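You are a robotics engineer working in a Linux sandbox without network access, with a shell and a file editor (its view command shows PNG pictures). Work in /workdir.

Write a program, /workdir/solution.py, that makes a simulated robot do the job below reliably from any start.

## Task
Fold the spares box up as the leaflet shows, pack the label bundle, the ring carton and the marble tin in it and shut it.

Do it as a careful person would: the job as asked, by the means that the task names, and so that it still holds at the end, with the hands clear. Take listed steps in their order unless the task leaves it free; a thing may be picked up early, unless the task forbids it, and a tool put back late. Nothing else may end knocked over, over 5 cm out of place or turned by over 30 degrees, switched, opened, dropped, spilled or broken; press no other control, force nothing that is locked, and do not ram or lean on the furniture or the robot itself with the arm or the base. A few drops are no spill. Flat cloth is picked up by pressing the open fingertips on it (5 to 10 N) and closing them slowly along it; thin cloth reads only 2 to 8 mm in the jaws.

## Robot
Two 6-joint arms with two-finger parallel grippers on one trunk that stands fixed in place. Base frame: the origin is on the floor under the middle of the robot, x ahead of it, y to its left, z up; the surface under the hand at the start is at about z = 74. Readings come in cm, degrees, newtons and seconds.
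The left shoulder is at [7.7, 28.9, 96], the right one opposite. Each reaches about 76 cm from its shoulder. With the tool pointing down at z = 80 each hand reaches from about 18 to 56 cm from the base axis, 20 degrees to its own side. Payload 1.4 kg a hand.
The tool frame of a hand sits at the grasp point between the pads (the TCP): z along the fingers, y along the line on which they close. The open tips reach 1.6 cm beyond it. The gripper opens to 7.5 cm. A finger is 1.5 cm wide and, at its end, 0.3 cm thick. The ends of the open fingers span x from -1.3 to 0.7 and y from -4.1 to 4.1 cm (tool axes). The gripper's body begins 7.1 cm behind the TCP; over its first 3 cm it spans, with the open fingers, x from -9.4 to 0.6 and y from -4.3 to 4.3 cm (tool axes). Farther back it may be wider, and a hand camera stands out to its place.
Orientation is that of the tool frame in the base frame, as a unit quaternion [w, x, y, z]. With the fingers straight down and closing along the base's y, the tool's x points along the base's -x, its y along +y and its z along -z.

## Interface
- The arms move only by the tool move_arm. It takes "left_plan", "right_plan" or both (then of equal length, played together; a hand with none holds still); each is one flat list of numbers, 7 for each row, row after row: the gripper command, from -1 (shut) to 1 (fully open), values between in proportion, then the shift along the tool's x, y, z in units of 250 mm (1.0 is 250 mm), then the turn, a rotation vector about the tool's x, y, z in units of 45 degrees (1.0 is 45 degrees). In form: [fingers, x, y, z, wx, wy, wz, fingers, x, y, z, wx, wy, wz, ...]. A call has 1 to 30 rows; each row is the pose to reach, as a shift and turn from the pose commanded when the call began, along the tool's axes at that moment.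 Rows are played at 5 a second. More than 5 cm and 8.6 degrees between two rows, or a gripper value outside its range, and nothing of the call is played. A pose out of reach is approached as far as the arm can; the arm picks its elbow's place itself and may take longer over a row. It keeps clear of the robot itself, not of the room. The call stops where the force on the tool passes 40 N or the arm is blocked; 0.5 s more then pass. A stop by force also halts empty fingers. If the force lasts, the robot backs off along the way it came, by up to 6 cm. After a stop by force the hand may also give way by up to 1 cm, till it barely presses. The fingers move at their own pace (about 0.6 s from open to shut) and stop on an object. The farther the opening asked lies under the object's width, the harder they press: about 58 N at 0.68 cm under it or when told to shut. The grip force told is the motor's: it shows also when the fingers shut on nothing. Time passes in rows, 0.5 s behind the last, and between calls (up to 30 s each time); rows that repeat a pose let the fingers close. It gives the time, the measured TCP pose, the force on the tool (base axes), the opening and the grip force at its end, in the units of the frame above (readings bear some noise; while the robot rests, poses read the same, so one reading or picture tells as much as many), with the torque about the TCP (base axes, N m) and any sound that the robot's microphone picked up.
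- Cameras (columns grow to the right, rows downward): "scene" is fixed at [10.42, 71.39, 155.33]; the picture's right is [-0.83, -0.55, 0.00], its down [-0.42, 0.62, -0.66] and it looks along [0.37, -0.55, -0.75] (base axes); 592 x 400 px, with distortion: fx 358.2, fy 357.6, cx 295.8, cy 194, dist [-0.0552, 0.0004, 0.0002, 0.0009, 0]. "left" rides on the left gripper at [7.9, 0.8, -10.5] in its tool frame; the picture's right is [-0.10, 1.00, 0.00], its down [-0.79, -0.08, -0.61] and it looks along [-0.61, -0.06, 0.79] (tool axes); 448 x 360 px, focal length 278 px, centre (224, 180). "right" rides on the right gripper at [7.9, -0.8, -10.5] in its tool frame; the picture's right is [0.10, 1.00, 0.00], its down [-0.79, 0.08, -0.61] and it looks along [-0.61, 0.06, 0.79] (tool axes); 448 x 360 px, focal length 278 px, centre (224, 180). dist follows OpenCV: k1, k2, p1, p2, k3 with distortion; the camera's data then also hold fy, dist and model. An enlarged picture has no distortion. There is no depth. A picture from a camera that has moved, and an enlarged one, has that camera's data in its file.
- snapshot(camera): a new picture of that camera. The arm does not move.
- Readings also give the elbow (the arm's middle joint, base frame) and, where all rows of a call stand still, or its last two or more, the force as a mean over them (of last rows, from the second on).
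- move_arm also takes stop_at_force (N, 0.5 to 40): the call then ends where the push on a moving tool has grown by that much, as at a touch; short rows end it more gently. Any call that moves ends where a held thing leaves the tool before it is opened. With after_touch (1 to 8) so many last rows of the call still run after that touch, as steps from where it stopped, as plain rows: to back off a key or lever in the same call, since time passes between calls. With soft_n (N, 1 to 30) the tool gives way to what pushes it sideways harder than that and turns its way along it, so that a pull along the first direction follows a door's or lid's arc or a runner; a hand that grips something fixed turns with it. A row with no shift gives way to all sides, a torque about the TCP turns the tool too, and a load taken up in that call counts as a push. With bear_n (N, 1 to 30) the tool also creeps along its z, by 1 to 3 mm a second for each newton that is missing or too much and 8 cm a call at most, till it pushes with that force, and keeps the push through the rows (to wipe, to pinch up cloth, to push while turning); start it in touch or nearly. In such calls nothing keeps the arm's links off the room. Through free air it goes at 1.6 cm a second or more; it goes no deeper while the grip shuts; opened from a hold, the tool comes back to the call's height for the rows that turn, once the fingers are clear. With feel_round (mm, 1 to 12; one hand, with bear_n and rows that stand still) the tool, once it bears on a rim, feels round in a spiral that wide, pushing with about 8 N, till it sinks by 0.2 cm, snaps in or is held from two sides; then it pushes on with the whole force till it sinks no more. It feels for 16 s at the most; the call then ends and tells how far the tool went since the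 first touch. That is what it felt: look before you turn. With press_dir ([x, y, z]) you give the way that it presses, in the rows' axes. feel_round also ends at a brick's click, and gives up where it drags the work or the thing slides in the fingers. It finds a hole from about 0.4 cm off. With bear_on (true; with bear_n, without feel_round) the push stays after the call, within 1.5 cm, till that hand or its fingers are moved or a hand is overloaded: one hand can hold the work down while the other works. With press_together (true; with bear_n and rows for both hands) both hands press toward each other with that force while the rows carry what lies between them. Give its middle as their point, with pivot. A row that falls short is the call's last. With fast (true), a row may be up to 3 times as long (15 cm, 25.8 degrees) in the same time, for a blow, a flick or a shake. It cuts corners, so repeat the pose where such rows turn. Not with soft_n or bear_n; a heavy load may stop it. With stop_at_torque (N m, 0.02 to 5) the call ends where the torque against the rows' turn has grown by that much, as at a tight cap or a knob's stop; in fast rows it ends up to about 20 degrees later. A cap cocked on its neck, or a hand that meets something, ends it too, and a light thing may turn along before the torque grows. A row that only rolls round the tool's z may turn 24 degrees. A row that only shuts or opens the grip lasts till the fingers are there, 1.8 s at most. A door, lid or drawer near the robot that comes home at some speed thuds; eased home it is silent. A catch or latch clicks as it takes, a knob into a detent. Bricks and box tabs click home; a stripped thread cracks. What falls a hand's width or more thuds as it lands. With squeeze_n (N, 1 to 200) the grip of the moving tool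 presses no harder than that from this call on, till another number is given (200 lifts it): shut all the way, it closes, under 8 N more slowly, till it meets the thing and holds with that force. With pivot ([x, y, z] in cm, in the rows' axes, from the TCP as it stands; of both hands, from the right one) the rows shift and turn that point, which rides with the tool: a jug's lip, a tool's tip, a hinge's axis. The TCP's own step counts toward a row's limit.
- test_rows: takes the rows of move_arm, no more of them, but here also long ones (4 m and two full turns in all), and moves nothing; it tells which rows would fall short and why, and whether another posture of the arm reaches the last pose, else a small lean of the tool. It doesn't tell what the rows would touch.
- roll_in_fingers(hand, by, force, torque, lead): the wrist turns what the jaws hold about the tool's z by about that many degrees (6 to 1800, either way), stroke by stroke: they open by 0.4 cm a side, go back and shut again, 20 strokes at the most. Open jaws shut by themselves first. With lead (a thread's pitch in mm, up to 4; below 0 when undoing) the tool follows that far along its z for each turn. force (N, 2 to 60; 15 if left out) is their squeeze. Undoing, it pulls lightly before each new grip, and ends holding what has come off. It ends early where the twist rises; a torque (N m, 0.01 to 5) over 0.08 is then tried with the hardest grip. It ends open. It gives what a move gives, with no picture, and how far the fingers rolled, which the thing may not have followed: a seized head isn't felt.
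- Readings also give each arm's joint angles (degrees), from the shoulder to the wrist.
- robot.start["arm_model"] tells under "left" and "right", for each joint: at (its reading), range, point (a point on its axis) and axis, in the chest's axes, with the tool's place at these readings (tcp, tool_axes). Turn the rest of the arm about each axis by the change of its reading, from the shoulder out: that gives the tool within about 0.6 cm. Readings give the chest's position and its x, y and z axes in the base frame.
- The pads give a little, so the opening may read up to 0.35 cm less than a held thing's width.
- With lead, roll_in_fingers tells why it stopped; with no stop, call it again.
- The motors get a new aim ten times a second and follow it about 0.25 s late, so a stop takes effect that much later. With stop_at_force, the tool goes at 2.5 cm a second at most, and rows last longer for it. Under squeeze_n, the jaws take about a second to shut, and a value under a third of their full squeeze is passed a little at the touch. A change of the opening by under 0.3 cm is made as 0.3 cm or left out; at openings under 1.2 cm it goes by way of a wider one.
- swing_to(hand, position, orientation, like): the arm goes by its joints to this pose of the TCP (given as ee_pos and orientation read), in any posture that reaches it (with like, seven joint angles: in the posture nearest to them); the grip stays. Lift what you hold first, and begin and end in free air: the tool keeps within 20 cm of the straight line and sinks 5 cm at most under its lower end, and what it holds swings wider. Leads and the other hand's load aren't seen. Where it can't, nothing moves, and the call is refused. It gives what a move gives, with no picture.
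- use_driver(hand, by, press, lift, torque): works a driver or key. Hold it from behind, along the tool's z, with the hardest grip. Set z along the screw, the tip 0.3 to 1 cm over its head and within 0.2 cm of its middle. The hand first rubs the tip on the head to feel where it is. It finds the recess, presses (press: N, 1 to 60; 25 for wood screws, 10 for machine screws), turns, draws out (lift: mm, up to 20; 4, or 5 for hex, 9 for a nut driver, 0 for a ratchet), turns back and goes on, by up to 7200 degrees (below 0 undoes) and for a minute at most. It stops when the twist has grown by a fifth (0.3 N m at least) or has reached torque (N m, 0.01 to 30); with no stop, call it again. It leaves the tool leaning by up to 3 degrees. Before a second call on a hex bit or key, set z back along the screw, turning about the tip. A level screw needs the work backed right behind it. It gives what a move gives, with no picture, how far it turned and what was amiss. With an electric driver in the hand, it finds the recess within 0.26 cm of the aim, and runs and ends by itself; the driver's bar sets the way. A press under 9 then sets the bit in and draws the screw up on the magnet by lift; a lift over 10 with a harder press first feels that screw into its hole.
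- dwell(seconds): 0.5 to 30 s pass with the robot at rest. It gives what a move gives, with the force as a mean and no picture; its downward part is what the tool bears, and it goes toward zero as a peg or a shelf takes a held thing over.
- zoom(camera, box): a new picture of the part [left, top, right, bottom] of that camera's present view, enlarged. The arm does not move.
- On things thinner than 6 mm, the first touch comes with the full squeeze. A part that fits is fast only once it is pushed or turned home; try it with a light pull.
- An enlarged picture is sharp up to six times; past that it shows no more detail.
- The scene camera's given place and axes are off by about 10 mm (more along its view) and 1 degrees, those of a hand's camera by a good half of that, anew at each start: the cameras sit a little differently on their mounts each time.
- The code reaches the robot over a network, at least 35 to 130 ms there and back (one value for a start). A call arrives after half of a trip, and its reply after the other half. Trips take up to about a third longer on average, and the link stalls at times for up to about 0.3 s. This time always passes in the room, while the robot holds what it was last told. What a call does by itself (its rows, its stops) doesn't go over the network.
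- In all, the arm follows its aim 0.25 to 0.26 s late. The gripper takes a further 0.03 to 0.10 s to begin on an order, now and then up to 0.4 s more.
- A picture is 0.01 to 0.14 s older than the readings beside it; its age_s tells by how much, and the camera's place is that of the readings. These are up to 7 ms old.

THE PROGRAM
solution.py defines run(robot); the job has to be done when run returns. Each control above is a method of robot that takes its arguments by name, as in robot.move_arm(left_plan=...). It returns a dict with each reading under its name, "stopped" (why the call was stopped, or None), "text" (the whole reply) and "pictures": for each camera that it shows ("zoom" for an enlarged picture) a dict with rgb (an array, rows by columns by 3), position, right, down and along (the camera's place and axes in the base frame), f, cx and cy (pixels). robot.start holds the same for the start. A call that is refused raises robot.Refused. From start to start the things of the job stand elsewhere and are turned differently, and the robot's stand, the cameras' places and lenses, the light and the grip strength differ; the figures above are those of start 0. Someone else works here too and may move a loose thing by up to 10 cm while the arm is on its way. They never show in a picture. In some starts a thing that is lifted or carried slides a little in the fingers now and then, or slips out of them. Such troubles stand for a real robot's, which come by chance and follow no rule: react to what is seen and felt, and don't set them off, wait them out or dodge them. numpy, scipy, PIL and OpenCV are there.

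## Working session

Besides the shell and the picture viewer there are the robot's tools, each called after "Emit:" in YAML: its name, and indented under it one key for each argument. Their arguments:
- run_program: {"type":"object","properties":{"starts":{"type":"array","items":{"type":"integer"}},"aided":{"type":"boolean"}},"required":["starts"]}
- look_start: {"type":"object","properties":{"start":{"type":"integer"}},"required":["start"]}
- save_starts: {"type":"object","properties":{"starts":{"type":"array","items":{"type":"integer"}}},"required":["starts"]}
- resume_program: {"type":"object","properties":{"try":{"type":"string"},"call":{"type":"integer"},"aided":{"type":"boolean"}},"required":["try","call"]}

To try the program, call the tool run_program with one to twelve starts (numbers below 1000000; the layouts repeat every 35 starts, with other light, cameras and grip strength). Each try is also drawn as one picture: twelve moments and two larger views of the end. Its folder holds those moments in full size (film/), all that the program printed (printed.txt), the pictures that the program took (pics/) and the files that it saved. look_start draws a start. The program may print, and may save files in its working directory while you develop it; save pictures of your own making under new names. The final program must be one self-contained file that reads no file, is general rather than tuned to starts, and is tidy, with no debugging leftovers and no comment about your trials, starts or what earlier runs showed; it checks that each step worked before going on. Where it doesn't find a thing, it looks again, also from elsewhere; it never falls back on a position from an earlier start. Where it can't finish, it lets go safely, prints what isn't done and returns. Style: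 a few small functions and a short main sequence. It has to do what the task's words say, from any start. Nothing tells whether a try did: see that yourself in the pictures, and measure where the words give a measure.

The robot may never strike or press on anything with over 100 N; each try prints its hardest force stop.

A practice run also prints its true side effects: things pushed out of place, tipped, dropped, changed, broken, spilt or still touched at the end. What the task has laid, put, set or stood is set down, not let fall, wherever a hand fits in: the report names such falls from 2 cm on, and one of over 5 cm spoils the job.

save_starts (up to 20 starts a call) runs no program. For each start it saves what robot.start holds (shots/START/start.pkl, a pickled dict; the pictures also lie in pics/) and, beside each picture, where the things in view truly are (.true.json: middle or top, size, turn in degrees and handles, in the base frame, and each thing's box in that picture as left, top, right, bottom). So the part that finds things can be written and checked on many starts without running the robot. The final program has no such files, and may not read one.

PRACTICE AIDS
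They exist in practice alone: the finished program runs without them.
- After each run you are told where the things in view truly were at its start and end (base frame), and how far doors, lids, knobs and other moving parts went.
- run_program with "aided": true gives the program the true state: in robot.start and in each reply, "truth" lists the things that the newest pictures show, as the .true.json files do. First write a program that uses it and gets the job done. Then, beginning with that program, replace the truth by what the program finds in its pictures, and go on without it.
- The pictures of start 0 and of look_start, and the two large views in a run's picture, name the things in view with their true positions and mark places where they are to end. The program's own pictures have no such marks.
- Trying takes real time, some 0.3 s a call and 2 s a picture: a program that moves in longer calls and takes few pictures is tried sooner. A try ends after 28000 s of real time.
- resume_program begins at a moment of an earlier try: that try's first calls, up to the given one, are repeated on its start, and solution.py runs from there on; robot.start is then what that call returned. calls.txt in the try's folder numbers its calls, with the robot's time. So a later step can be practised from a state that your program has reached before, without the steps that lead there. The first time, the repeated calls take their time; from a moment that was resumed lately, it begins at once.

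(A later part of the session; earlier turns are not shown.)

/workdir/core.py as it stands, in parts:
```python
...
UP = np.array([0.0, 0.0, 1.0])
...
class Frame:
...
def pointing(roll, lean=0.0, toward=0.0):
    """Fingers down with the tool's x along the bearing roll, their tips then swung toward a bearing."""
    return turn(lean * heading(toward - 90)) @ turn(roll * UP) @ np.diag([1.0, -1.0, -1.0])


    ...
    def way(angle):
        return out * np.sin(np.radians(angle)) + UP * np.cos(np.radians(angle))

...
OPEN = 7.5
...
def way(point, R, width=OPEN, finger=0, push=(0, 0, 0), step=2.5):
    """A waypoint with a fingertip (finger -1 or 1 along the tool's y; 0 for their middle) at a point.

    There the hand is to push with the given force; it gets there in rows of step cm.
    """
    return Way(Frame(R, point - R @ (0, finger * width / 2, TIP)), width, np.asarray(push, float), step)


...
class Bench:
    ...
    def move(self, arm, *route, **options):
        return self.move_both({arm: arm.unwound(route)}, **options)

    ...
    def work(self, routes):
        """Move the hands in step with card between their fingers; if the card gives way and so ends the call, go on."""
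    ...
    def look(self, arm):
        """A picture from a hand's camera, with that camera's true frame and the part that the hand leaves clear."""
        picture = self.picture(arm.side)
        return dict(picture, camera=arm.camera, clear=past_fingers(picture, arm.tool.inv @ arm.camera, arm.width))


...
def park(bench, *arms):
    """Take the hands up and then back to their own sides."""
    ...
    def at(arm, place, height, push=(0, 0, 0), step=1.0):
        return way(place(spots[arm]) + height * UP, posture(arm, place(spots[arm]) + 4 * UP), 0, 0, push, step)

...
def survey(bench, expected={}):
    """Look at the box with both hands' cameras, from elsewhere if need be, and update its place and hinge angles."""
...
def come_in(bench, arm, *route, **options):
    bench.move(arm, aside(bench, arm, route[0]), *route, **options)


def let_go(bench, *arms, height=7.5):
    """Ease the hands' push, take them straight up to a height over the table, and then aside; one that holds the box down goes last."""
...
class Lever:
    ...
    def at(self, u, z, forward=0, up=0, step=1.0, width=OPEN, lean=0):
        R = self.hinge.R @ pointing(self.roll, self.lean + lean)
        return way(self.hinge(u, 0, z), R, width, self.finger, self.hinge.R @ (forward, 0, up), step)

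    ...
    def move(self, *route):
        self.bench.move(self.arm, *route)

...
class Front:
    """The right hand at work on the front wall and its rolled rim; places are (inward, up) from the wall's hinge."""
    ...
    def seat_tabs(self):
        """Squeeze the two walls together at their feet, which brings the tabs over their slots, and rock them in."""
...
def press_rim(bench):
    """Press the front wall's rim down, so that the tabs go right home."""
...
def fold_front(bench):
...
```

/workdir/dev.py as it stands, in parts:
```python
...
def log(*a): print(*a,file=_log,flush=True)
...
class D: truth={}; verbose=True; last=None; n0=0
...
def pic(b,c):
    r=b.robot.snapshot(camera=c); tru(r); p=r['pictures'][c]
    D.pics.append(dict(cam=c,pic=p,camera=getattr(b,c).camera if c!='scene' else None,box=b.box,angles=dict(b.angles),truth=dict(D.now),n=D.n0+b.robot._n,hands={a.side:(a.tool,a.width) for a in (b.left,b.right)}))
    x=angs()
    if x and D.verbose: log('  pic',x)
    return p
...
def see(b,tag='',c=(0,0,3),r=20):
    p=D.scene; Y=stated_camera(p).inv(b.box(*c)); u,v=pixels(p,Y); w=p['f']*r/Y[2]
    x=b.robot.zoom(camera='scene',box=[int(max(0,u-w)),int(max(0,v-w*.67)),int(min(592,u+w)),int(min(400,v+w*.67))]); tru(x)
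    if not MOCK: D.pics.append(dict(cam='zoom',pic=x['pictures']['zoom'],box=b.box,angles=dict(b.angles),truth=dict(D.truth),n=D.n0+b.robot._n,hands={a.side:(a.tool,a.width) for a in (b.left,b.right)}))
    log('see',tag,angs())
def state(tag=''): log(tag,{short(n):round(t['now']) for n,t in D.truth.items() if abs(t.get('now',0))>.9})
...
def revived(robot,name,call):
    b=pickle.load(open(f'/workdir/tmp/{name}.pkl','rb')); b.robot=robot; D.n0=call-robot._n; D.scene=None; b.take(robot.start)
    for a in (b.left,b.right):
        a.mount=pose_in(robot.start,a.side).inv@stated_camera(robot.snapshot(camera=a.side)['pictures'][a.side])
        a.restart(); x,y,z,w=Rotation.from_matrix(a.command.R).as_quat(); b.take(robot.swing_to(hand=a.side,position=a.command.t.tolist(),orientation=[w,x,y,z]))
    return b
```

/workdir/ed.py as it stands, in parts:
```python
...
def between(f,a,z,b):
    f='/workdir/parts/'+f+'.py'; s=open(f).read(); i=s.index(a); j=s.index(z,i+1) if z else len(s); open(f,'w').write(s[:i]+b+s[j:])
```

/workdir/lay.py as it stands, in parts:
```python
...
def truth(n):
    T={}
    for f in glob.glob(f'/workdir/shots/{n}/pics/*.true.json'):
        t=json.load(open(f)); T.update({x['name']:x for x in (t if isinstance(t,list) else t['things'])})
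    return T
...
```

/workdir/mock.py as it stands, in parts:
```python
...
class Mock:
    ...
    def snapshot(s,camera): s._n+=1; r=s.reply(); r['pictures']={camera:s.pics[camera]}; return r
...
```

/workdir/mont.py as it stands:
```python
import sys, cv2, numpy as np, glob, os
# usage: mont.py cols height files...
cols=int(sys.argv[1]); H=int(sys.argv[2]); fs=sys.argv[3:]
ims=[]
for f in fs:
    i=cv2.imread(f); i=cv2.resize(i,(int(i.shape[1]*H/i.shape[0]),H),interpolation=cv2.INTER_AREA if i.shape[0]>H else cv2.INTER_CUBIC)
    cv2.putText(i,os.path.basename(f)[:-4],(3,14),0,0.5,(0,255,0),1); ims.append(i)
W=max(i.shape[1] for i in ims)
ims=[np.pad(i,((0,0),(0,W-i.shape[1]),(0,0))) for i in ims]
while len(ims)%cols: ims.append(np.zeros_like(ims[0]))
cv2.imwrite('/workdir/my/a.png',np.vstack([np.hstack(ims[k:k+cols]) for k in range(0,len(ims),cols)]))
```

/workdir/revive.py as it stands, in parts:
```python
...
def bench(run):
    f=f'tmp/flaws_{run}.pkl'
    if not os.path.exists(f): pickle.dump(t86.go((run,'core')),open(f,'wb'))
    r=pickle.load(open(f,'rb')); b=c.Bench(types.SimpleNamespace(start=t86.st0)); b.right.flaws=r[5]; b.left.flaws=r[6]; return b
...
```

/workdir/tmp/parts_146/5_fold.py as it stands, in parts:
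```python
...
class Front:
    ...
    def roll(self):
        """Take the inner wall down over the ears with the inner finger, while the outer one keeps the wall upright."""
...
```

```bash
cd /workdir && cat runs/150_start58/log.txt | cut -c1-200; ls runs/150_start58/pics | tail
```

```text
  pic [38.0,14.8 2] wt=47 fw=29 lfe=88 rfe=85 lbe=91 rbe=94
off -0.1,-0.0,0.0 -1.0
301 survey m1151 37.9,14.8,1.0 top=47(+6) front=29(-3) e--=88(+0) e+-=85(-0) e-+=91(-0) e++=94(-3)
304 come_in l -3.3,2.0,-0.1 e-0.8,0.5,-0.4 F-1,6,22 w0.0 ls=80 rs=83
305 come_in r -2.3,-10.7,2.1 e-0.3,-0.4,-0.4 F-3,-2,1 w7.5 
306 stand_wal r -1.9,-6.5,6.8 e0.1,-0.1,-0.2 F0,-3,-1 w7.5 fw=74 rfe=87
307 stand_wal r -2.0,-5.7,7.1 e0.0,0.1,-0.2 F1,-4,1 w7.5 fw=89 lfe=94 rfe=93
308 stand_wal r -2.1,-5.9,6.9 e-0.1,0.3,0.1 F-1,-4,2 w6.1 fw=92 lfe=99 rfe=104
309 roll r -2.0,-6.1,4.7 e-0.0,-0.1,-0.5 F-1,-3,4 w5.2 wt=77 iw=7 fw=89 lfe=103 ls=86 rfe=96 rs=86
310 roll r -2.0,-6.1,3.8 e-0.0,-0.1,-0.7 F-2,-2,5 w5.0 wt=92 iw=9 ls=92 rs=90
311 roll r -2.2,-6.5,4.3 e-0.2,-0.5,-1.0 F3,2,-0 w5.2 wt=89 iw=6 fw=84 lfe=89 ls=88 rfe=89 rs=88
312 roll r -2.4,-6.4,2.9 e-0.4,-0.4,-1.0 F-3,-3,7 w4.7 wt=97 iw=21 fw=89 lfe=93 ls=92 rfe=93 rs=91
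313 roll r -2.5,-6.5,1.8 e-0.5,-0.2,-1.2 F-2,-2,5 w4.2 [38.0,14.7 2] iw=38 lfe=91 rfe=91
314 roll r -2.4,-6.7,1.4 e-0.4,-0.0,-0.9 F-3,-2,4 w3.3 iw=51 lfe=90 rfe=90
315 roll r -2.4,-7.2,1.3 e-0.4,0.3,-0.4 F-4,-4,1 w2.2 iw=65 wt=96
316 seat_tabs r -2.2,-6.8,0.3 e-0.2,-0.0,0.1 F-4,-4,4 w2.7 iw=63 wt=97
317 seat_tabs r -1.9,-7.8,0.5 e0.1,-0.3,-0.1 F2,3,-2 w0.8 fw=90 iw=108 wt=72 ls=88 rs=88
318 seat_tabs r -2.2,-7.7,0.3 e-0.2,-0.2,-0.3 F-3,-7,1 w0.9 iw=106 wt=74
319 seat_tabs r -2.2,-7.8,0.3 e-0.2,-0.2,-0.3 F-3,-6,0 w1.0 
320 seat_tabs r -2.2,-7.9,0.6 e-0.2,0.0,-0.2 F3,4,-1 w7.5 iw=102 wt=77
321 seat_tabs r -2.1,-7.9,10.8 e-0.1,-0.0,-0.2 F-1,-1,-3 w7.5 
322 let_go l -3.4,13.6,9.2 e-0.6,0.1,-0.3 F3,2,-0 w0.0 r -2.1,-17.1,10.6 e0.2,-0.1,-0.1 F3,3,-0 w7.5 [38.1,14.7 2] wt=78 iw=101
see rolled 
326 survey m795 37.9,14.8,1.0 inner=101(-7) top=78(+6) front=90(+1) s-=89(+1) s+=89(-3)
 {'iw': 101, 'wt': 78, 'fw': 90, 'lfe': 90, 'rfe': 90, 'lbe': 91, 'rbe': 94, 'ls': 89, 'rs': 89}
clicks 0
CK rolled 326
328 come_in l -0.1,-7.2,6.2 e-0.1,0.2,-0.3 F0,1,2 w5.0 
SOUND heard: click, click
329 press_rim l -0.6,-7.0,4.6 e-0.6,0.4,-1.1 F-1,1,22 w5.0 wt=91 iw=89
330 press_rim l -0.5,-7.0,4.7 e-0.5,0.4,-1.0 F-1,1,16 w5.0 
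331 let_go l -0.2,14.2,9.9 e-0.0,0.2,-0.1 F3,-0,0 w5.0 
see again 
335 survey m880 38.1,14.6,1.0 inner=88(+5) top=91(-6) front=90(-1)
 {'iw': 88, 'wt': 91, 'fw': 90, 'lfe': 90, 'rfe': 90, 'lbe': 91, 'rbe': 94, 'ls': 89, 'rs': 89}
373_left.json
373_left.png
374_right.json
374_right.png
381_zoom.json
381_zoom.png
383_left.json
383_left.png
384_right.json
384_right.png
```

```bash
cd /workdir && cat > solution.py <<'EOF'
import sys; sys.path.insert(0,'/workdir')
from dev import *
@guard
def run(robot):
    b=revived(robot,'b58b',317); survey(b); D.scene=robot.snapshot(camera='scene')['pictures']['scene']; state()
    for k in range(2):
        rim, R = b.box(0, -7.4, 5.7), b.box.R @ pointing(90)
        park(b, b.right)
        come_in(b, b.left, way(rim + 3 * UP, R, 5), way(rim + 0.8 * UP, R, 5, step=0.7))
        for forces in ((5,),(10,), (16, 22), (25, 28), (31, 34)):
            if b.clicks < 2:
                b.move(b.left, *[way(rim, R, 5, push=-force * UP) for force in np.repeat(forces, 3)]); state()
        see(b,'pressed',(0,-7,3),10); b.look(b.left)
        let_go(b, b.left, height=10); state()
        if b.clicks>=2: break
        front=Front(b,12)
        come_in(b, b.right, front.at((1.1, 8), 0, 5, step=2), front.at((1.1, 1), 0, 5))
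        front.seat_tabs()
        let_go(b, b.left, b.right, height=9); survey(b,dict(front=90,top=88,inner=92)); state()
EOF
```

```text
(no output)
```

Emit:
resume_program:
  try: "146_start58"
  call: 317
  aided: true

```text
start 58: the program ran to its end; ended at 797 s after 50 calls; force stops 0; side effects: none; picture: runs/151_start58/film.png
truly, at the start (base frame, cm): spares box middle [51.3, 26.1, 74.1], turned 21.0 degrees; label bundle middle [68.6, -6.9, 74.9], turned 143.0 degrees; spares box inside top [51.3, 26.2, 74.3], turned 21.0 degrees; ring carton middle [53.0, -2.9, 75.0], turned -37.0 degrees; marble tin middle [40.8, -0.5, 75.0], turned 57.0 degrees; gear guard middle [40.4, -51.0, 75.2], turned -90.0 degrees; spares box left side middle [39.3, 21.5, 74.1], turned to 0.0 degrees (shut 90.0, open 0.0); spares box left back ear middle [35.6, 31.4, 74.1], turned to 0.0 degrees (shut 90.0, open 0.0); spares box left front ear middle [43.1, 11.7, 74.1], turned to -0.0 degrees (shut 90.0, open 0.0); spares box left lid wing middle [33.0, 41.5, 74.1], turned to 0.0 degrees (shut 90.0, open 0.0); spares box back wall middle [47.6, 36.0, 74.1], turned to -0.0 degrees (shut 90.0, open 0.0); big gear middle [39.4, -26.5, 77.0], turned -90.0 degrees; idler gear middle [50.4, -27.5, 75.4], turned -90.0 degrees; spares box front wall middle [55.1, 16.2, 74.1], turned to -0.0 degrees (shut 90.0, open 0.0); spares box lid middle [44.1, 45.4, 74.1], turned to 0.0 degrees (shut 90.0, open 0.0); spares box wall top middle [56.1, 13.4, 74.1], turned to -0.0 degrees (shut 90.0, open 0.0)
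truly, at the end (base frame, cm): spares box middle [38.7, 15.2, 74.2], turned -1.0 degrees; label bundle middle [54.9, -10.1, 74.9], turned 142.0 degrees; spares box inside top [38.8, 15.3, 74.3], turned -1.0 degrees; ring carton middle [42.9, -13.2, 75.0], turned -37.0 degrees; marble tin middle [34.4, -16.4, 75.0], turned 56.0 degrees; spares box wall top middle [38.6, 7.6, 79.6], turned to 69.6 degrees (shut 90.0, open 0.0); spares box front wall middle [38.6, 7.3, 76.8], turned to 89.8 degrees (shut 90.0, open 0.0); spares box inner wall middle [38.6, 8.0, 77.1], turned to 108.7 degrees (shut 90.0, open 0.0); spares box left front ear middle [31.3, 7.8, 76.9], turned to 89.6 degrees (shut 90.0, open 0.0); spares box lid middle [39.2, 35.8, 74.1], turned to 0.0 degrees (shut 90.0, open 0.0); spares box right front ear middle [45.9, 7.4, 76.9], turned to 89.6 degrees (shut 90.0, open 0.0); spares box left back ear middle [31.6, 22.9, 76.9], turned to 90.5 degrees (shut 90.0, open 0.0); spares box back wall middle [39.0, 25.8, 74.2], turned to -0.0 degrees (shut 90.0, open 0.0); spares box right back ear middle [46.2, 22.4, 76.9], turned to 93.8 degrees (shut 90.0, open 0.0); spares box left lid wing middle [27.5, 36.4, 74.2], turned to 0.0 degrees (shut 90.0, open 0.0); spares box lid flap middle [39.5, 45.4, 74.2], turned to 0.0 degrees (shut 90.0, open 0.0)
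truly, parts that move: spares box left side turns from 90 (shut) to 0 (open) degrees: 0 at the start, 0 to 91.5 on the way, 88.4 at the end; spares box left back ear turns from 90 (shut) to 0 (open) degrees: 0 at the start, 0 to 91.2 on the way, 90.5 at the end; spares box left front ear turns from 90 (shut) to 0 (open) degrees: -0 at the start, -0 to 101.4 on the way, 89.6 at the end; spares box left lid wing turns from 90 (shut) to 0 (open) degrees: 0 at the start, 0 to 0 on the way, 0 at the end; spares box back wall turns from 90 (shut) to 0 (open) degrees: -0 at the start, -0.1 to 2.1 on the way, -0 at the end; spares box front wall turns from 90 (shut) to 0 (open) degrees: -0 at the start, -0 to 91.6 on the way, 89.8 at the end; spares box lid turns from 90 (shut) to 0 (open) degrees: 0 at the start, -0.1 to 0.1 on the way, 0 at the end; spares box wall top turns from 90 (shut) to 0 (open) degrees: -0 at the start, -0 to 97.8 on the way, 69.6 at the end
```

```bash
cd /workdir && cat runs/151_start58/log.txt | cut -c1-200; R=runs/151_start58/pics; python3 mont.py 2 480 $(ls $R/*zoom.png | tail -2) $(for z in $(ls $R/*zoom.png | tail -2); do n=$(basename $z | cut -c1-3); ls $R/$((n+1))_left.png; done)
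```

```text
  pic [38.1,14.7 2] wt=70 fw=90 iw=108 lfe=90 rfe=90 lbe=91 rbe=94
off -0.0,-0.1,0.0 -1.0
324 survey m900 38.1,14.6,1.0 top=70(+9) front=90(+1) inner=108(-14) e--=90(+0) e+-=90(-1) e-+=91(-1) e++=94(-1)
 {'wt': 70, 'fw': 90, 'iw': 108, 'lfe': 90, 'rfe': 90, 'lbe': 91, 'rbe': 94}
327 come_in l -0.2,-7.2,6.2 e-0.2,0.2,-0.3 F1,-0,1 w5.0 ls=88 rs=88
328 run l -0.3,-7.2,5.2 e-0.3,0.2,-0.5 F1,-1,9 w5.0 
 {'wt': 70, 'fw': 90, 'iw': 108, 'lfe': 90, 'rfe': 90, 'lbe': 91, 'rbe': 94, 'ls': 88, 'rs': 88}
329 run l -0.3,-7.2,5.3 e-0.3,0.2,-0.4 F-1,1,6 w5.0 
 {'wt': 70, 'fw': 90, 'iw': 108, 'lfe': 90, 'rfe': 90, 'lbe': 91, 'rbe': 94, 'ls': 88, 'rs': 88}
330 run l -0.4,-7.2,5.1 e-0.4,0.2,-0.6 F-1,1,13 w5.0 
 {'wt': 70, 'fw': 90, 'iw': 108, 'lfe': 90, 'rfe': 90, 'lbe': 91, 'rbe': 94, 'ls': 88, 'rs': 88}
331 run l -0.4,-7.1,5.0 e-0.4,0.3,-0.7 F0,-0,19 w5.0 
 {'wt': 70, 'fw': 90, 'iw': 108, 'lfe': 90, 'rfe': 90, 'lbe': 91, 'rbe': 94, 'ls': 88, 'rs': 88}
332 run l -0.5,-7.1,4.9 e-0.5,0.3,-0.8 F0,-0,24 w5.0 iw=108
 {'wt': 70, 'fw': 90, 'iw': 108, 'lfe': 90, 'rfe': 90, 'lbe': 91, 'rbe': 94, 'ls': 88, 'rs': 88}
see pressed 
335 let_go l -0.1,14.4,10.0 e0.0,0.4,0.0 F3,0,-1 w5.0 
 {'wt': 70, 'fw': 90, 'iw': 108, 'lfe': 90, 'rfe': 90, 'lbe': 91, 'rbe': 94, 'ls': 88, 'rs': 88}
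336 come_in r -2.2,-7.0,0.8 e-0.2,-0.2,-0.2 F0,1,1 w4.9 
337 seat_tabs r -2.3,-7.1,0.1 e-0.3,-0.3,-0.1 F0,-1,6 w2.9 
338 seat_tabs r -2.3,-7.4,0.3 e-0.3,0.1,-0.3 F3,5,-1 w0.8 [37.8,14.9 1] iw=110
339 seat_tabs r -2.1,-7.1,0.7 e-0.1,0.4,0.1 F-3,-6,1 w0.9 [38.5,15.0 0 T2] bw=2
340 seat_tabs r -2.1,-7.2,0.7 e-0.1,0.4,0.1 F-3,-4,1 w0.9 iw=110
341 seat_tabs r -2.3,-7.8,0.5 e-0.3,0.1,-0.3 F3,3,-1 w7.5 [38.4,14.8 0] bw=-0
342 seat_tabs r -2.1,-7.9,10.7 e-0.1,0.0,-0.3 F1,1,-2 w7.5 
343 let_go l -0.1,14.6,10.0 e0.1,0.1,-0.1 F3,-0,-0 w5.0 r -2.4,-17.2,10.7 e-0.1,-0.2,-0.1 F2,3,-1 w7.5 
346 survey m917 38.5,15.1,-1.0 top=70(+16) front=90(+1) inner=109(-17) s-=88(+3) s+=88(+2)
 {'wt': 70, 'fw': 90, 'iw': 109, 'lfe': 90, 'rfe': 90, 'lbe': 91, 'rbe': 94, 'ls': 88, 'rs': 88}
348 come_in l -0.0,-7.4,6.4 e-0.0,-0.0,-0.1 F0,-1,1 w5.0 
349 run l -0.2,-7.3,5.2 e-0.2,0.1,-0.5 F0,0,8 w5.0 
 {'wt': 70, 'fw': 90, 'iw': 109, 'lfe': 90, 'rfe': 90, 'lbe': 91, 'rbe': 94, 'ls': 88, 'rs': 88}
350 run l -0.2,-7.3,5.3 e-0.2,0.1,-0.4 F2,-1,7 w5.0 
 {'wt': 70, 'fw': 90, 'iw': 109, 'lfe': 90, 'rfe': 90, 'lbe': 91, 'rbe': 94, 'ls': 88, 'rs': 88}
351 run l -0.3,-7.3,5.1 e-0.3,0.1,-0.6 F-2,1,12 w5.0 iw=108
 {'wt': 70, 'fw': 90, 'iw': 108, 'lfe': 90, 'rfe': 90, 'lbe': 91, 'rbe': 94, 'ls': 88, 'rs': 88}
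352 run l -0.3,-7.3,5.0 e-0.3,0.1,-0.7 F1,-1,19 w5.0 
 {'wt': 70, 'fw': 90, 'iw': 108, 'lfe': 90, 'rfe': 90, 'lbe': 91, 'rbe': 94, 'ls': 88, 'rs': 88}
353 run l -0.5,-7.2,4.8 e-0.5,0.2,-0.9 F-1,-1,24 w5.0 
 {'wt': 70, 'fw': 90, 'iw': 108, 'lfe': 90, 'rfe': 90, 'lbe': 91, 'rbe': 94, 'ls': 88, 'rs': 88}
see pressed 
356 let_go l -0.6,14.3,9.9 e0.3,0.3,-0.1 F4,-1,-1 w5.0 
 {'wt': 70, 'fw': 90, 'iw': 108, 'lfe': 90, 'rfe': 90, 'lbe': 91, 'rbe': 94, 'ls': 88, 'rs': 88}
357 come_in r -2.1,-7.0,0.7 e-0.1,-0.2,-0.3 F-1,-0,2 w4.9 
358 seat_tabs r -2.2,-7.0,0.1 e-0.2,-0.2,-0.1 F-2,-2,7 w2.9 
359 seat_tabs r -2.1,-7.5,0.4 e-0.1,0.1,-0.2 F3,5,0 w0.8 [38.3,15.3 0] iw=110
360 seat_tabs r -2.0,-7.2,0.7 e0.0,0.3,0.1 F-2,-5,1 w0.9 [38.9,15.4 -1 T2] bw=2
361 seat_tabs r -2.0,-7.3,0.7 e0.0,0.3,0.1 F-2,-2,1 w0.9 iw=109 wt=71
362 seat_tabs r -2.2,-7.9,0.6 e-0.2,0.0,-0.2 F3,4,-1 w7.5 [38.7,15.2 -1] wt=70 bw=-0
363 seat_tabs r -2.0,-7.9,10.9 e0.0,0.0,-0.1 F-0,-0,-1 w7.5 
364 let_go l -0.5,14.4,9.9 e0.1,0.1,-0.0 F1,-0,-0 w5.0 r -2.2,-17.3,10.8 e-0.3,-0.2,-0.1 F2,3,-1 w7.5 
367 survey m925 38.6,15.1,-3.0 top=70(+11) front=90(+0) inner=109(-10)
 {'wt': 70, 'fw': 90, 'iw': 109, 'lfe': 90, 'rfe': 90, 'lbe': 90, 'rbe': 94, 'ls': 88, 'rs': 88}
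```

View /workdir/my/a.png

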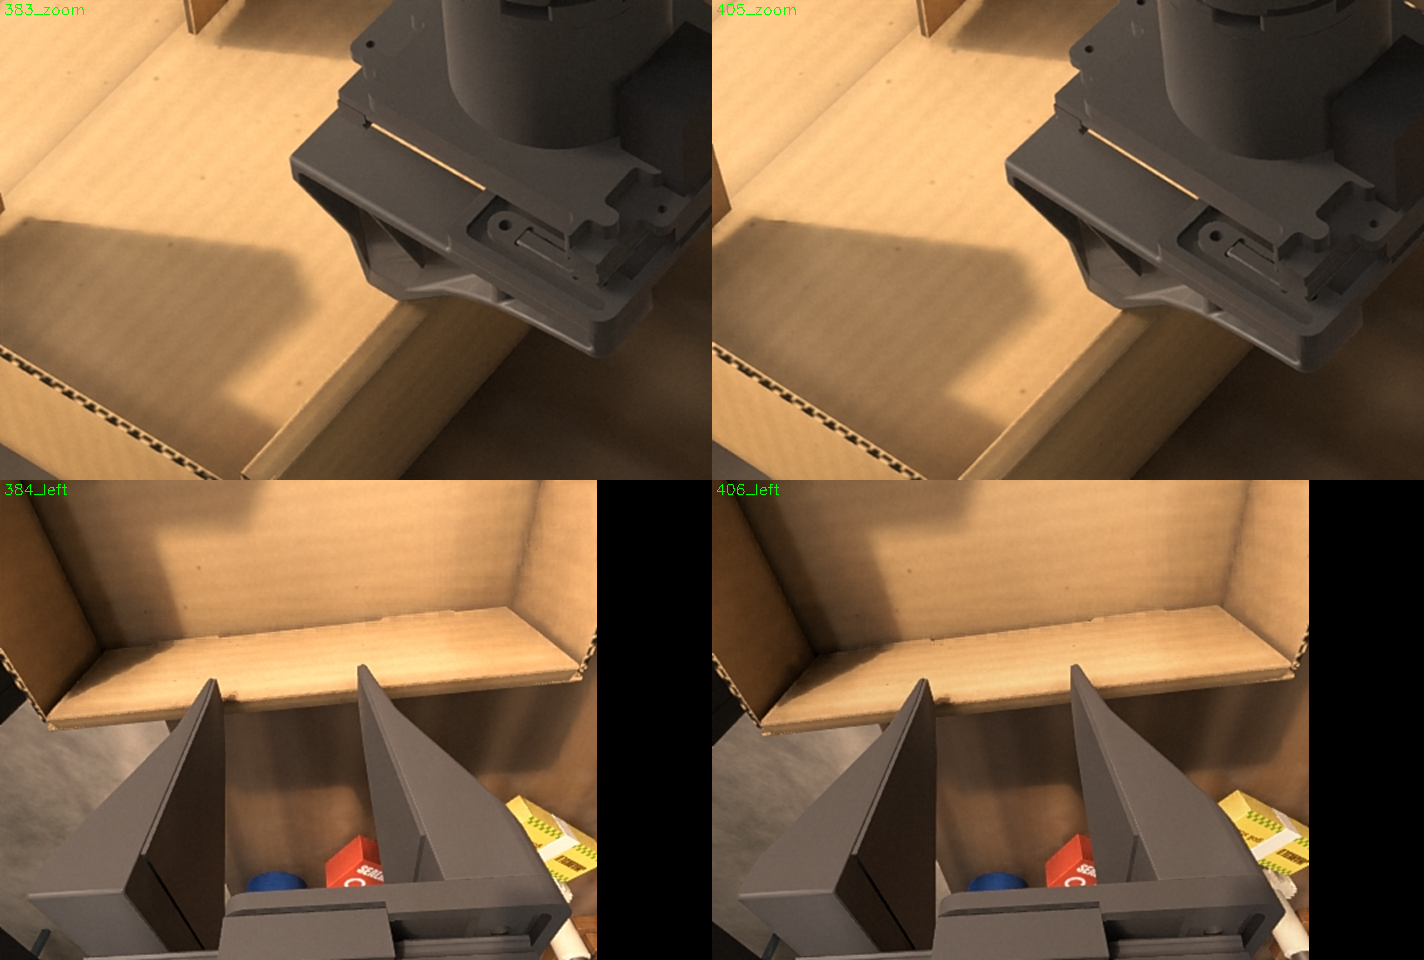

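```bash
cd /workdir && grep -n "inner\|CARD =" parts/1_geo.py | cut -c1-260; for f in $(grep -l seat_tabs runs/1[0-4]*/log.txt); do echo "$f: $(grep -E 'seat_tabs|press_rim|SOUND' $f | head -14 | sed -E 's/^[0-9]+ (seat_tabs|press_rim) [lr] [^ ]+ e[^ ]+ F[^ ]+ /\1 /; s/seat_tabs/s/; s/press_rim/P/; s/SOUND heard: //; s/ (ls|rs|lfe|rfe|lbe|rbe|bw)=[-0-9]+//g; s/\[[^]]*\]//' | tr '\n' '|' | tr -s ' ')"; done | cut -c6-260 | tail -45
```

```text
117_start17/log.txt: s w2.9 iw=113 wt=42|s w0.8 iw=122 wt=57|s w0.9 iw=120 wt=59|s w0.9 |s w4.2 iw=101 fw=86 wt=35|s w2.9 fw=89 iw=109 wt=47|s w0.8 fw=90 iw=123 wt=57|s w0.9 iw=120 wt=59|s w0.9 |s w4.2 iw=104 fw=85 wt=30|s w2.9 iw=108 wt=47|s w0.8 fw=90 i
119_start1/log.txt: s w2.8 iw=62|s w0.9 fw=90 iw=110 wt=70|s w0.9 |s w7.5 wt=70|s w7.5 iw=109|s w3.0 wt=64|s w0.0 iw=82 wt=78 fw=88|s w0.0 iw=86|s w7.4 iw=79|s w7.5 iw=62 wt=53 fw=52|s w2.9 fw=89 iw=102 wt=61|s w0.8 fw=90 iw=115 wt=64|s w0.9 |s w7.5 fw=84
120_start1/log.txt: s w2.9 iw=62|s w0.8 fw=90 iw=110 wt=70|s w0.9 iw=109 wt=72|s w0.9 |s w7.5 iw=103 wt=76|s w7.5 |click, click|P w5.0 wt=90 iw=90|P w5.0 |thud|
121_start0/log.txt: s w2.9 wt=95 fw=122 iw=8|s w0.8 wt=102 iw=2|s w0.8 |s w0.8 |s w7.5 wt=82 iw=8|s w7.5 iw=5 wt=58 fw=71|
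121_start2/log.txt: s w2.9 iw=104|s w0.8 fw=90 iw=121 wt=58|s w0.9 iw=120 wt=60|s w0.9 |s w7.5 fw=52 wt=31 iw=69|s w7.5 |s w2.9 iw=108 wt=47|s w0.9 fw=90 iw=121 wt=58|s w0.9 iw=120 wt=60|s w0.9 |s w7.5 fw=52 iw=71 wt=31|s w7.5 |s w2.9 iw=108 wt=48|s w0.8 
121_start6/log.txt: s w3.0 iw=65 wt=92|s w0.8 fw=90 iw=110 wt=70|s w0.9 iw=108 wt=72|s w0.9 |s w7.5 iw=106 wt=73|s w7.5 |click, click|P w5.0 wt=90 iw=89|P w5.0 |
121_start9/log.txt: s w2.8 iw=62 wt=96|s w0.8 fw=90 iw=110 wt=70|s w0.9 iw=108 wt=72|s w0.9 |s w7.5 iw=103 wt=76|s w7.5 |click, click|P w5.0 wt=90 iw=89|P w5.0 |
123_start17/log.txt: s w2.9 iw=120|s w0.8 fw=91 iw=123 wt=56|s w0.9 iw=121 wt=59|s w0.9 |s w7.5 fw=54 iw=70 wt=31|s w7.5 fw=52|s w2.9 iw=111 wt=44|s w0.8 fw=90 iw=122 wt=57|s w0.9 iw=120 wt=59|s w0.9 |s w7.5 fw=52 iw=71 wt=32|s w7.5 |s w3.0 iw=109 wt=46|
125_start17/log.txt: s w2.9 fw=89 wt=97|s w0.8 fw=90 iw=110 wt=70|s w0.9 iw=108 wt=72|s w0.9 |s w7.5 iw=103 wt=76|s w7.5 |click, click|P w5.0 wt=90 iw=89|P w5.0 |
126_start1/log.txt: s w2.9 iw=61|s w0.8 fw=90 iw=111 wt=69|s w0.9 iw=110 wt=71|s w0.9 |s w7.5 iw=103 wt=76|s w7.5 |click, click|P w5.0 wt=90 iw=90|P w5.0 |P w5.0 |P w5.0 |
126_start11/log.txt: s w2.9 iw=73 wt=90|s w0.9 fw=90 iw=110 wt=70|s w0.9 iw=108 wt=72|s w0.9 |s w7.5 iw=102 wt=77|s w7.5 |click, click|P w5.0 wt=90 iw=89|P w5.0 |P w5.0 |P w5.0 |
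126_start12/log.txt: s w3.0 iw=60|s w0.8 fw=90 iw=110 wt=70|s w0.9 iw=108 wt=72|s w0.9 |s w7.5 iw=102 wt=77|s w7.5 |click, click|P w5.0 wt=85 iw=94|P w5.0|P w5.0 wt=90 iw=89|P w5.0 |
126_start15/log.txt: s w2.9 iw=72 wt=90|s w0.8 fw=90 iw=111 wt=69|s w0.9 iw=110 wt=70|s w0.9 |s w7.5 iw=103 wt=76|s w7.5 |click, click|P w5.0 wt=90 iw=90|P w5.0 |P w5.0 |P w5.0 |
126_start3/log.txt: s w2.9 iw=62|s w0.9 fw=90 iw=110 wt=70|s w0.9 iw=108 wt=72|s w0.9 |click, click|P w5.0 wt=90 iw=90|P w5.0 |P w5.0 |P w5.0 |
126_start5/log.txt: s w2.8 iw=62 wt=96|s w0.8 fw=90 iw=110 wt=71|s w0.9 iw=108 wt=73|s w0.9 |s w7.5 iw=102 wt=78|s w7.5 wt=78 iw=100|click, click|P w5.0 wt=90 iw=89|P w5.0 |P w5.0 |P w5.0 |
126_start7/log.txt: s w3.0 iw=75 wt=88|s w0.8 fw=90 iw=110 wt=70|s w0.9 iw=109 wt=71|s w0.9 |s w7.5 iw=103 wt=76|s w7.5 |click, click|P w5.0 wt=89 iw=90|P w5.0 |P w5.0 |P w5.0 |
126_start8/log.txt: s w2.9 iw=61 wt=96|s w0.9 fw=90 iw=110 wt=70|s w0.9 iw=108 wt=73|s w0.9 |s w7.5 iw=102 wt=77|s w7.5 |click, click|P w5.0 wt=90 iw=90|P w5.0 |P w5.0 |P w5.0 |
128_start0/log.txt: s w2.9 iw=68 wt=90|s w0.8 fw=90 iw=108 wt=72|s w0.9 iw=106 wt=74|s w1.0 |s w7.5 iw=101 wt=78|s w7.5 |click, click|P w5.0 wt=89 iw=90|P w5.0 |P w5.0 |P w5.0 |
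128_start13/log.txt: s w2.9 iw=61|s w0.8 fw=90 iw=110 wt=71|s w0.9 iw=107 wt=73|s w1.0 |s w7.5 iw=101 wt=78|s w7.5 wt=79|click, click|P w5.0 wt=90 iw=89|P w5.0 |P w5.0 |P w5.0 |
128_start14/log.txt: s w2.9 iw=62|s w0.8 fw=90 iw=110 wt=70|s w0.9 iw=108 wt=72|s w0.9 |s w7.5 iw=103 wt=76|s w7.5 |click, click|P w5.0 wt=90 iw=89|P w5.0 |P w5.0 |P w5.0 |
128_start16/log.txt: s w2.8 iw=62 wt=97|s w0.8 fw=90 iw=110 wt=71|s w0.9 iw=108 wt=72|s w0.9 |s w7.4 iw=102 wt=77|s w7.4 |click, click|P w5.0 wt=90 iw=89|P w5.0 |P w5.0 |P w5.0 |
128_start17/log.txt: s w2.9 iw=61 wt=96|s w0.8 fw=90 iw=110 wt=70|s w0.9 iw=107 wt=73|s w1.0 |s w7.5 iw=102 wt=77|s w7.5 |click, click|P w5.0 wt=90 iw=89|P w5.0 |P w5.0 |P w5.0 |
128_start18/log.txt: s w2.9 iw=61 wt=96|s w0.8 fw=90 iw=110 wt=70|s w0.9 iw=108 wt=72|s w0.9 |s w7.5 iw=102 wt=77|s w7.5 iw=101|click, click|P w5.0 wt=90 iw=89|P w5.0 |P w5.0 |P w5.0 |
128_start4/log.txt: s w2.9 iw=62 wt=95|s w0.8 fw=90 iw=110 wt=71|s w0.9 iw=108 wt=72|s w0.9 |s w7.5 iw=103 wt=76|s w7.5 |click, click|P w5.0 wt=90 iw=89|P w5.0 |P w5.0 |P w5.0 |
128_start6/log.txt: s w2.9 iw=63 wt=96|s w0.9 fw=90 iw=110 wt=70|s w0.9 iw=108 wt=72|s w0.9 |s w7.5 iw=101 wt=78|s w7.5 |click, click|P w5.0 wt=90 iw=89|P w5.0 |P w5.0 |P w5.0 |
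128_start7/log.txt: s w2.9 iw=60 wt=97|s w0.8 fw=90 iw=110 wt=71|s w0.9 iw=108 wt=72|s w0.9 |s w7.5 iw=99 wt=80|click, click|s w7.5 |P w5.0 wt=90 iw=89|P w5.0 |
128_start8/log.txt: s w3.0 iw=60|s w0.9 fw=90 iw=110 wt=70|s w0.9 iw=107 wt=73|s w0.9 |s w7.5 iw=102 wt=77|s w7.5 iw=102|click, click|P w5.0 wt=89 iw=90|P w5.0 |P w5.0 |P w5.0 wt=90 iw=89|
128_start9/log.txt: s w3.0 iw=62 wt=97|s w0.8 fw=90 iw=110 wt=70|s w0.9 iw=108 wt=72|s w0.9 |s w7.5 iw=103 wt=76|s w7.5 |click, click|P w5.0 wt=90 iw=90|P w5.0 |P w5.0 |P w5.0 |thud|
135_start23/log.txt: s w2.9 iw=76 wt=87|s w0.8 fw=90 iw=111 wt=69|s w0.9 iw=110 wt=70|s w0.9 |s w7.5 iw=105 wt=74|s w7.5 wt=75 iw=104|click, click|P w5.0 wt=89 iw=90|P w5.0 |P w5.0 |P w5.0 |
135_start24/log.txt: s w2.9 iw=61|s w0.9 fw=90 iw=110 wt=70|s w0.9 iw=108 wt=72|s w0.9 |s w7.5 iw=103 wt=76|s w7.5 |click, click|P w5.0 wt=90 iw=89|P w5.0 |P w5.0 |P w5.0 |
135_start27/log.txt: s w2.9 iw=62 wt=96|s w0.9 fw=90 iw=110 wt=71|s w0.9 iw=108 wt=72|s w0.9 |s w7.5 iw=102 wt=77|s w7.5 |click, click|P w5.0 wt=86 iw=93|P w5.0 wt=88 iw=91|P w5.0 wt=90 iw=89|P w5.0 |
135_start28/log.txt: s w3.0 iw=60 wt=96|s w0.8 fw=90 iw=110 wt=70|s w0.9 iw=108 wt=72|s w1.0 |s w7.5 iw=103 wt=76|s w7.5 |click, click|P w5.0 wt=89 iw=90|P w5.0 |P w5.0 |P w5.0 wt=91 iw=88|
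139_start48/log.txt: s w2.8 |s w0.8 fw=90 iw=110 wt=70|s w0.9 iw=108 wt=72|s w0.9 |s w7.5 iw=102 wt=77|s w7.5 |click, click|P w5.0 wt=90 iw=89|P w5.0 |P w5.0 |P w5.0 |
140_start33/log.txt: s w2.9 iw=62|s w0.8 fw=90 iw=109 wt=71|s w0.9 iw=108 wt=72|s w0.9 |s w7.5 iw=103 wt=76|s w7.5 |click, click|P w5.0 wt=88 iw=91|P w5.0 |P w5.0 wt=90 iw=90|P w5.0 |
143_start44/log.txt: s w2.8 iw=62 wt=96|s w0.8 fw=90 iw=110 wt=71|s w0.9 iw=108 wt=73|s w0.9 |s w7.5 iw=102 wt=77|s w7.5 |click, click|P w5.0 wt=90 iw=89|P w5.0 |P w5.0 |P w5.0 |
143_start46/log.txt: s w2.9 iw=61 wt=96|s w0.8 fw=90 iw=110 wt=71|s w0.9 iw=108 wt=72|s w0.9 |s w7.5 iw=103 wt=76|s w7.5 |click, click|P w5.0 wt=90 iw=89|P w5.0 |P w5.0 |P w5.0 |
143_start49/log.txt: s w2.9 iw=62|s w0.8 fw=90 iw=110 wt=70|s w0.9 iw=108 wt=72|s w0.9 |s w7.5 iw=103 wt=76|s w7.5 |click, click|P w5.0 wt=90 iw=89|P w5.0 |P w5.0 |P w5.0 |
```

```bash
cd /workdir && cat > solution.py <<'EOF'
import sys; sys.path.insert(0,'/workdir')
from dev import *
@guard
def run(robot):
    b=revived(robot,'b58b',317); state()
    f=Front(b,12)
    come_in(b, b.right, f.at((1.1, 8), 0, 5, step=2), f.at((1.1, 2), 0, 5))
    f.move(*[f.at((0.35, 2), 0, 0)] * 6, squeeze_n=200); state()
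    for z,force,sq in ((2,5,12),(1.6,12,12),(1.2,18,10),(0.9,22,8),(0.7,25,8)):
        f.move(*[f.at((0.35, z), 0, 0, push=(0,-force))] * 4, squeeze_n=sq); log({k:round(D.truth[k]['now'],1) for k in ('wall top','inner wall','front wall')})
    f.move(*[f.at((0.35, 0.8), 0, 0)] * 2)
    f.move(*[f.at((0.35, 0.8), 0, 2)] * 3, *[f.at((0, 0.8), 0, OPEN)] * 4, squeeze_n=200)
    b.work({f.arm: [f.at((0, 11), 0, OPEN)]}); state()
    let_go(b,b.left,b.right,height=9); press_rim(b); state()
EOF
```

```text
(no output)
```

Emit:
resume_program:
  try: "146_start58"
  call: 317
  aided: true

```text
start 58: the program ran to its end; ended at 736 s after 20 calls; force stops 0; side effects: none; picture: runs/152_start58/film.png
truly, at the start (base frame, cm): spares box middle [51.3, 26.1, 74.1], turned 21.0 degrees; label bundle middle [68.6, -6.9, 74.9], turned 143.0 degrees; spares box inside top [51.3, 26.2, 74.3], turned 21.0 degrees; ring carton middle [53.0, -2.9, 75.0], turned -37.0 degrees; marble tin middle [40.8, -0.5, 75.0], turned 57.0 degrees; gear guard middle [40.4, -51.0, 75.2], turned -90.0 degrees; spares box left side middle [39.3, 21.5, 74.1], turned to 0.0 degrees (shut 90.0, open 0.0); spares box left back ear middle [35.6, 31.4, 74.1], turned to 0.0 degrees (shut 90.0, open 0.0); spares box left front ear middle [43.1, 11.7, 74.1], turned to -0.0 degrees (shut 90.0, open 0.0); spares box left lid wing middle [33.0, 41.5, 74.1], turned to 0.0 degrees (shut 90.0, open 0.0); spares box back wall middle [47.6, 36.0, 74.1], turned to -0.0 degrees (shut 90.0, open 0.0); big gear middle [39.4, -26.5, 77.0], turned -90.0 degrees; idler gear middle [50.4, -27.5, 75.4], turned -90.0 degrees; spares box front wall middle [55.1, 16.2, 74.1], turned to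 -0.0 degrees (shut 90.0, open 0.0); spares box lid middle [44.1, 45.4, 74.1], turned to 0.0 degrees (shut 90.0, open 0.0); spares box wall top middle [56.1, 13.4, 74.1], turned to -0.0 degrees (shut 90.0, open 0.0)
truly, at the end (base frame, cm): spares box middle [38.2, 15.0, 74.2], turned 1.0 degrees; label bundle middle [54.9, -10.1, 74.9], turned 142.0 degrees; spares box inside top [38.1, 15.1, 74.3], turned 1.0 degrees; ring carton middle [42.9, -13.2, 75.0], turned -37.0 degrees; marble tin middle [34.4, -16.4, 75.0], turned 56.0 degrees; spares box back wall middle [38.0, 25.5, 74.2], turned to -0.0 degrees (shut 90.0, open 0.0); spares box lid middle [37.8, 35.6, 74.1], turned to 0.0 degrees (shut 90.0, open 0.0); spares box right back ear middle [45.3, 22.5, 76.8], turned to 94.1 degrees (shut 90.0, open 0.0); spares box left back ear middle [30.8, 22.4, 76.8], turned to 90.8 degrees (shut 90.0, open 0.0); spares box right lid wing middle [49.5, 36.1, 74.2], turned to 0.3 degrees (shut 90.0, open 0.0); spares box left lid wing middle [26.0, 35.7, 74.2], turned to 0.0 degrees (shut 90.0, open 0.0); spares box right side middle [48.3, 15.2, 76.8], turned to 89.2 degrees (shut 90.0, open 0.0); spares box left side middle [28.0, 14.8, 76.8], turned to 89.2 degrees (shut 90.0, open 0.0); spares box lid flap middle [37.6, 45.2, 74.2], turned to 0.0 degrees (shut 90.0, open 0.0); big gear middle [39.4, -26.5, 77.0], turned -90.0 degrees; spares box wall top middle [38.3, 7.4, 79.5], turned to 88.9 degrees (shut 90.0, open 0.0)
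truly, parts that move: spares box left side turns from 90 (shut) to 0 (open) degrees: 0 at the start, 0 to 89.2 on the way, 89.2 at the end; spares box left back ear turns from 90 (shut) to 0 (open) degrees: 0 at the start, 0 to 91.2 on the way, 90.8 at the end; spares box left front ear turns from 90 (shut) to 0 (open) degrees: -0 at the start, -0 to 89.6 on the way, 89.6 at the end; spares box left lid wing turns from 90 (shut) to 0 (open) degrees: 0 at the start, 0 to 0 on the way, 0 at the end; spares box back wall turns from 90 (shut) to 0 (open) degrees: -0 at the start, -0.1 to -0 on the way, -0 at the end; spares box front wall turns from 90 (shut) to 0 (open) degrees: -0 at the start, -0 to 90 on the way, 89.9 at the end; spares box lid turns from 90 (shut) to 0 (open) degrees: 0 at the start, -0.1 to 0.1 on the way, 0 at the end; spares box wall top turns from 90 (shut) to 0 (open) degrees: -0 at the start, -0 to 88.9 on the way, 88.9 at the end
```

```bash
cd /workdir && cat runs/152_start58/log.txt | cut -c1-200
```

```text
 {'wt': 70, 'fw': 90, 'iw': 108, 'lfe': 90, 'rfe': 90, 'lbe': 91, 'rbe': 94}
322 come_in r -2.1,-6.9,1.8 e-0.1,-0.1,-0.2 F2,1,2 w5.0 [38.1,14.7 2] iw=108 fw=90 wt=70 lfe=90 rfe=90 ls=88 rs=88 lbe=91 rbe=94
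323 run r -2.1,-7.4,1.6 e-0.1,0.2,-0.4 F3,4,-0 w0.8 [38.0,15.1 1] iw=110
 {'wt': 70, 'fw': 90, 'iw': 110, 'lfe': 90, 'rfe': 90, 'lbe': 91, 'rbe': 94, 'ls': 88, 'rs': 88}
324 run r -2.2,-7.6,1.4 e-0.2,-0.1,-0.6 F2,3,0 w0.9 [38.0,15.0 1] wt=71
{'wall top': 70.7, 'inner wall': 109.4, 'front wall': 89.9}
325 run r -2.2,-7.6,1.3 e-0.2,-0.0,-0.3 F2,5,10 w0.9 
{'wall top': 71.0, 'inner wall': 109.1, 'front wall': 89.9}
SOUND heard: click, click
326 run r -2.3,-7.6,1.1 e-0.3,-0.1,-0.1 F-0,1,15 w0.9 iw=100 wt=80
{'wall top': 80.2, 'inner wall': 100.2, 'front wall': 89.6}
327 run r -2.6,-7.9,-0.3 e-0.6,-0.3,-1.2 F1,2,20 w0.9 [38.0,14.9 1] 
{'wall top': 80.8, 'inner wall': 99.6, 'front wall': 89.7}
328 run r -2.5,-7.9,-0.1 e-0.5,-0.3,-0.8 F0,2,18 w0.9 
{'wall top': 80.8, 'inner wall': 99.6, 'front wall': 89.7}
329 run r -2.0,-7.5,0.9 e-0.0,0.0,0.1 F-2,-3,-2 w0.9 [38.2,15.0 1 T1] 
330 run r -2.2,-7.8,0.4 e-0.2,0.1,-0.4 F3,5,-0 w7.5 [38.2,15.0 1] iw=99
331 run r -2.1,-7.8,10.9 e-0.1,0.1,-0.1 F-1,1,-2 w7.5 
 {'wt': 80, 'fw': 90, 'iw': 99, 'lfe': 90, 'rfe': 90, 'lbe': 91, 'rbe': 94, 'ls': 89, 'rs': 89}
332 let_go l -0.3,18.1,17.0 e0.0,-0.0,-0.0 F0,0,-0 w0.0 r -2.4,-17.3,11.0 e-0.1,-0.3,0.2 F3,2,1 w7.5 
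334 come_in l 0.0,-7.3,6.2 e0.0,0.1,-0.3 F0,1,1 w5.0 
335 press_rim l -0.3,-7.2,4.7 e-0.3,0.2,-1.0 F3,1,22 w5.0 wt=88 iw=91
336 press_rim l -0.2,-7.2,4.8 e-0.2,0.2,-0.9 F2,0,20 w5.0 ls=89 rs=89
337 let_go l 0.3,14.2,9.8 e0.1,0.2,-0.2 F4,-0,-1 w5.0 
 {'wt': 89, 'fw': 90, 'iw': 90, 'lfe': 90, 'rfe': 90, 'lbe': 91, 'rbe': 94, 'ls': 89, 'rs': 89}
```

```bash
cd /workdir && cat > e2.py <<'EOF'
from ed import *
between('5_fold','''        self.move(*[self.at((0.35, 0.8), 0, 2)] * 3''','''def hold_floor''','''
    def stroke_tabs(self):
        """Pinch the two walls a little higher and slide down them, which drags the tabs into their slots."""
        come_in(self.bench, self.arm, self.at((1.1, 8), 0, 5, step=2), self.at((1.1, 2), 0, 5))
        for z, force, squeeze in ((2, 0, 200), (2, 5, 12), (1.6, 12, 12), (1.2, 18, 10), (0.9, 22, 8), (0.6, 0, 8)):
            self.move(*[self.at((0.35, z), 0, 0, push=(0, -force))] * 6, squeeze_n=squeeze)

    def leave(self):
        self.move(*[self.at((0.35, 0.8), 0, 2)] * 3, *[self.at((0, 0.8), 0, OPEN)] * 4, squeeze_n=200)
        self.bench.work({self.arm: [self.at((0, 11), 0, OPEN)]})


''')
between('5_fold','''        front.roll()
    else:''','''    let_go(bench, bench.left, bench.right, height=9)


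def press_rim''','''        front.roll()
        front.seat_tabs()
    else:
        press_rim(bench)
        if bench.clicks >= 2:
            return
        front.stroke_tabs()
    front.leave()
''')
EOF
python3 e2.py && sh build.sh && sed -n '/def seat_tabs/,$p' parts/5_fold.py | head -60; cat > solution.py <<'EOF'
import sys; sys.path.insert(0,'/workdir')
from dev import *
@guard
def run(robot):
    b=revived(robot,'b58b',317); state(); fold_front(b); state()
EOF
```

```text
    def seat_tabs(self):
        """Squeeze the two walls together at their feet, which brings the tabs over their slots, and rock them in."""
        self.bench.work({self.arm: [self.at((1.1, 0.2), 0, 2.9, push=(0, -3))] * 3})
        for lean, squeeze in ((0, 200), (-4, 30), (-4, 14)):
            self.move(*[self.at((0.35, 0.6), lean, 0)] * 6, squeeze_n=squeeze)

    def stroke_tabs(self):
        """Pinch the two walls a little higher and slide down them, which drags the tabs into their slots."""
        come_in(self.bench, self.arm, self.at((1.1, 8), 0, 5, step=2), self.at((1.1, 2), 0, 5))
        for z, force, squeeze in ((2, 0, 200), (2, 5, 12), (1.6, 12, 12), (1.2, 18, 10), (0.9, 22, 8), (0.6, 0, 8)):
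            self.move(*[self.at((0.35, z), 0, 0, push=(0, -force))] * 6, squeeze_n=squeeze)

    def leave(self):
        self.move(*[self.at((0.35, 0.8), 0, 2)] * 3, *[self.at((0, 0.8), 0, OPEN)] * 4, squeeze_n=200)
        self.bench.work({self.arm: [self.at((0, 11), 0, OPEN)]})


def hold_floor(bench):
    hold_down(bench, bench.left, (-2.5, 1.5), 230, 16, 0, 25, 285, (0, -3))


def crease_front(bench):
    front, total = Front(bench, 20), bent_by(bench, "front", "top", "inner")
    hold_floor(bench)
    if total < 14:
        arch_rim(bench)
    else:
        come_in(bench, bench.right, front.at((-9, 12), 24, OPEN, step=2.5))
    front.pinch_rim(bent_by(bench, "front"), max(total, 25))
    front.crease_walls(54 if total < 40 else 62)
    let_go(bench, bench.left, bench.right, height=11)


def roll_front(bench):
    front = Front(bench, 12)
    if bent_by(bench, "front") < 78:
        hold_floor(bench)
        front.roll()
        front.seat_tabs()
    else:
        press_rim(bench)
        if bench.clicks >= 2:
            return
        front.stroke_tabs()
    front.leave()
    let_go(bench, bench.left, bench.right, height=9)


def press_rim(bench):
    """Press the front wall's rim down, so that the tabs go right home."""
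    rim, R = bench.box(0, -7.4, 5.7), bench.box.R @ pointing(90)
    park(bench, bench.right)
    come_in(bench, bench.left, way(rim + 3 * UP, R, 5), way(rim + 0.8 * UP, R, 5, step=0.7))
    for forces in ((5, 10, 16, 22), (25, 28), (31, 34)):
        if forces[0] < 28 or bench.clicks < 2:
            bench.move(bench.left, *[way(rim, R, 5, push=-force * UP) for force in np.repeat(forces, 3)])
    let_go(bench, bench.left, height=10)
```

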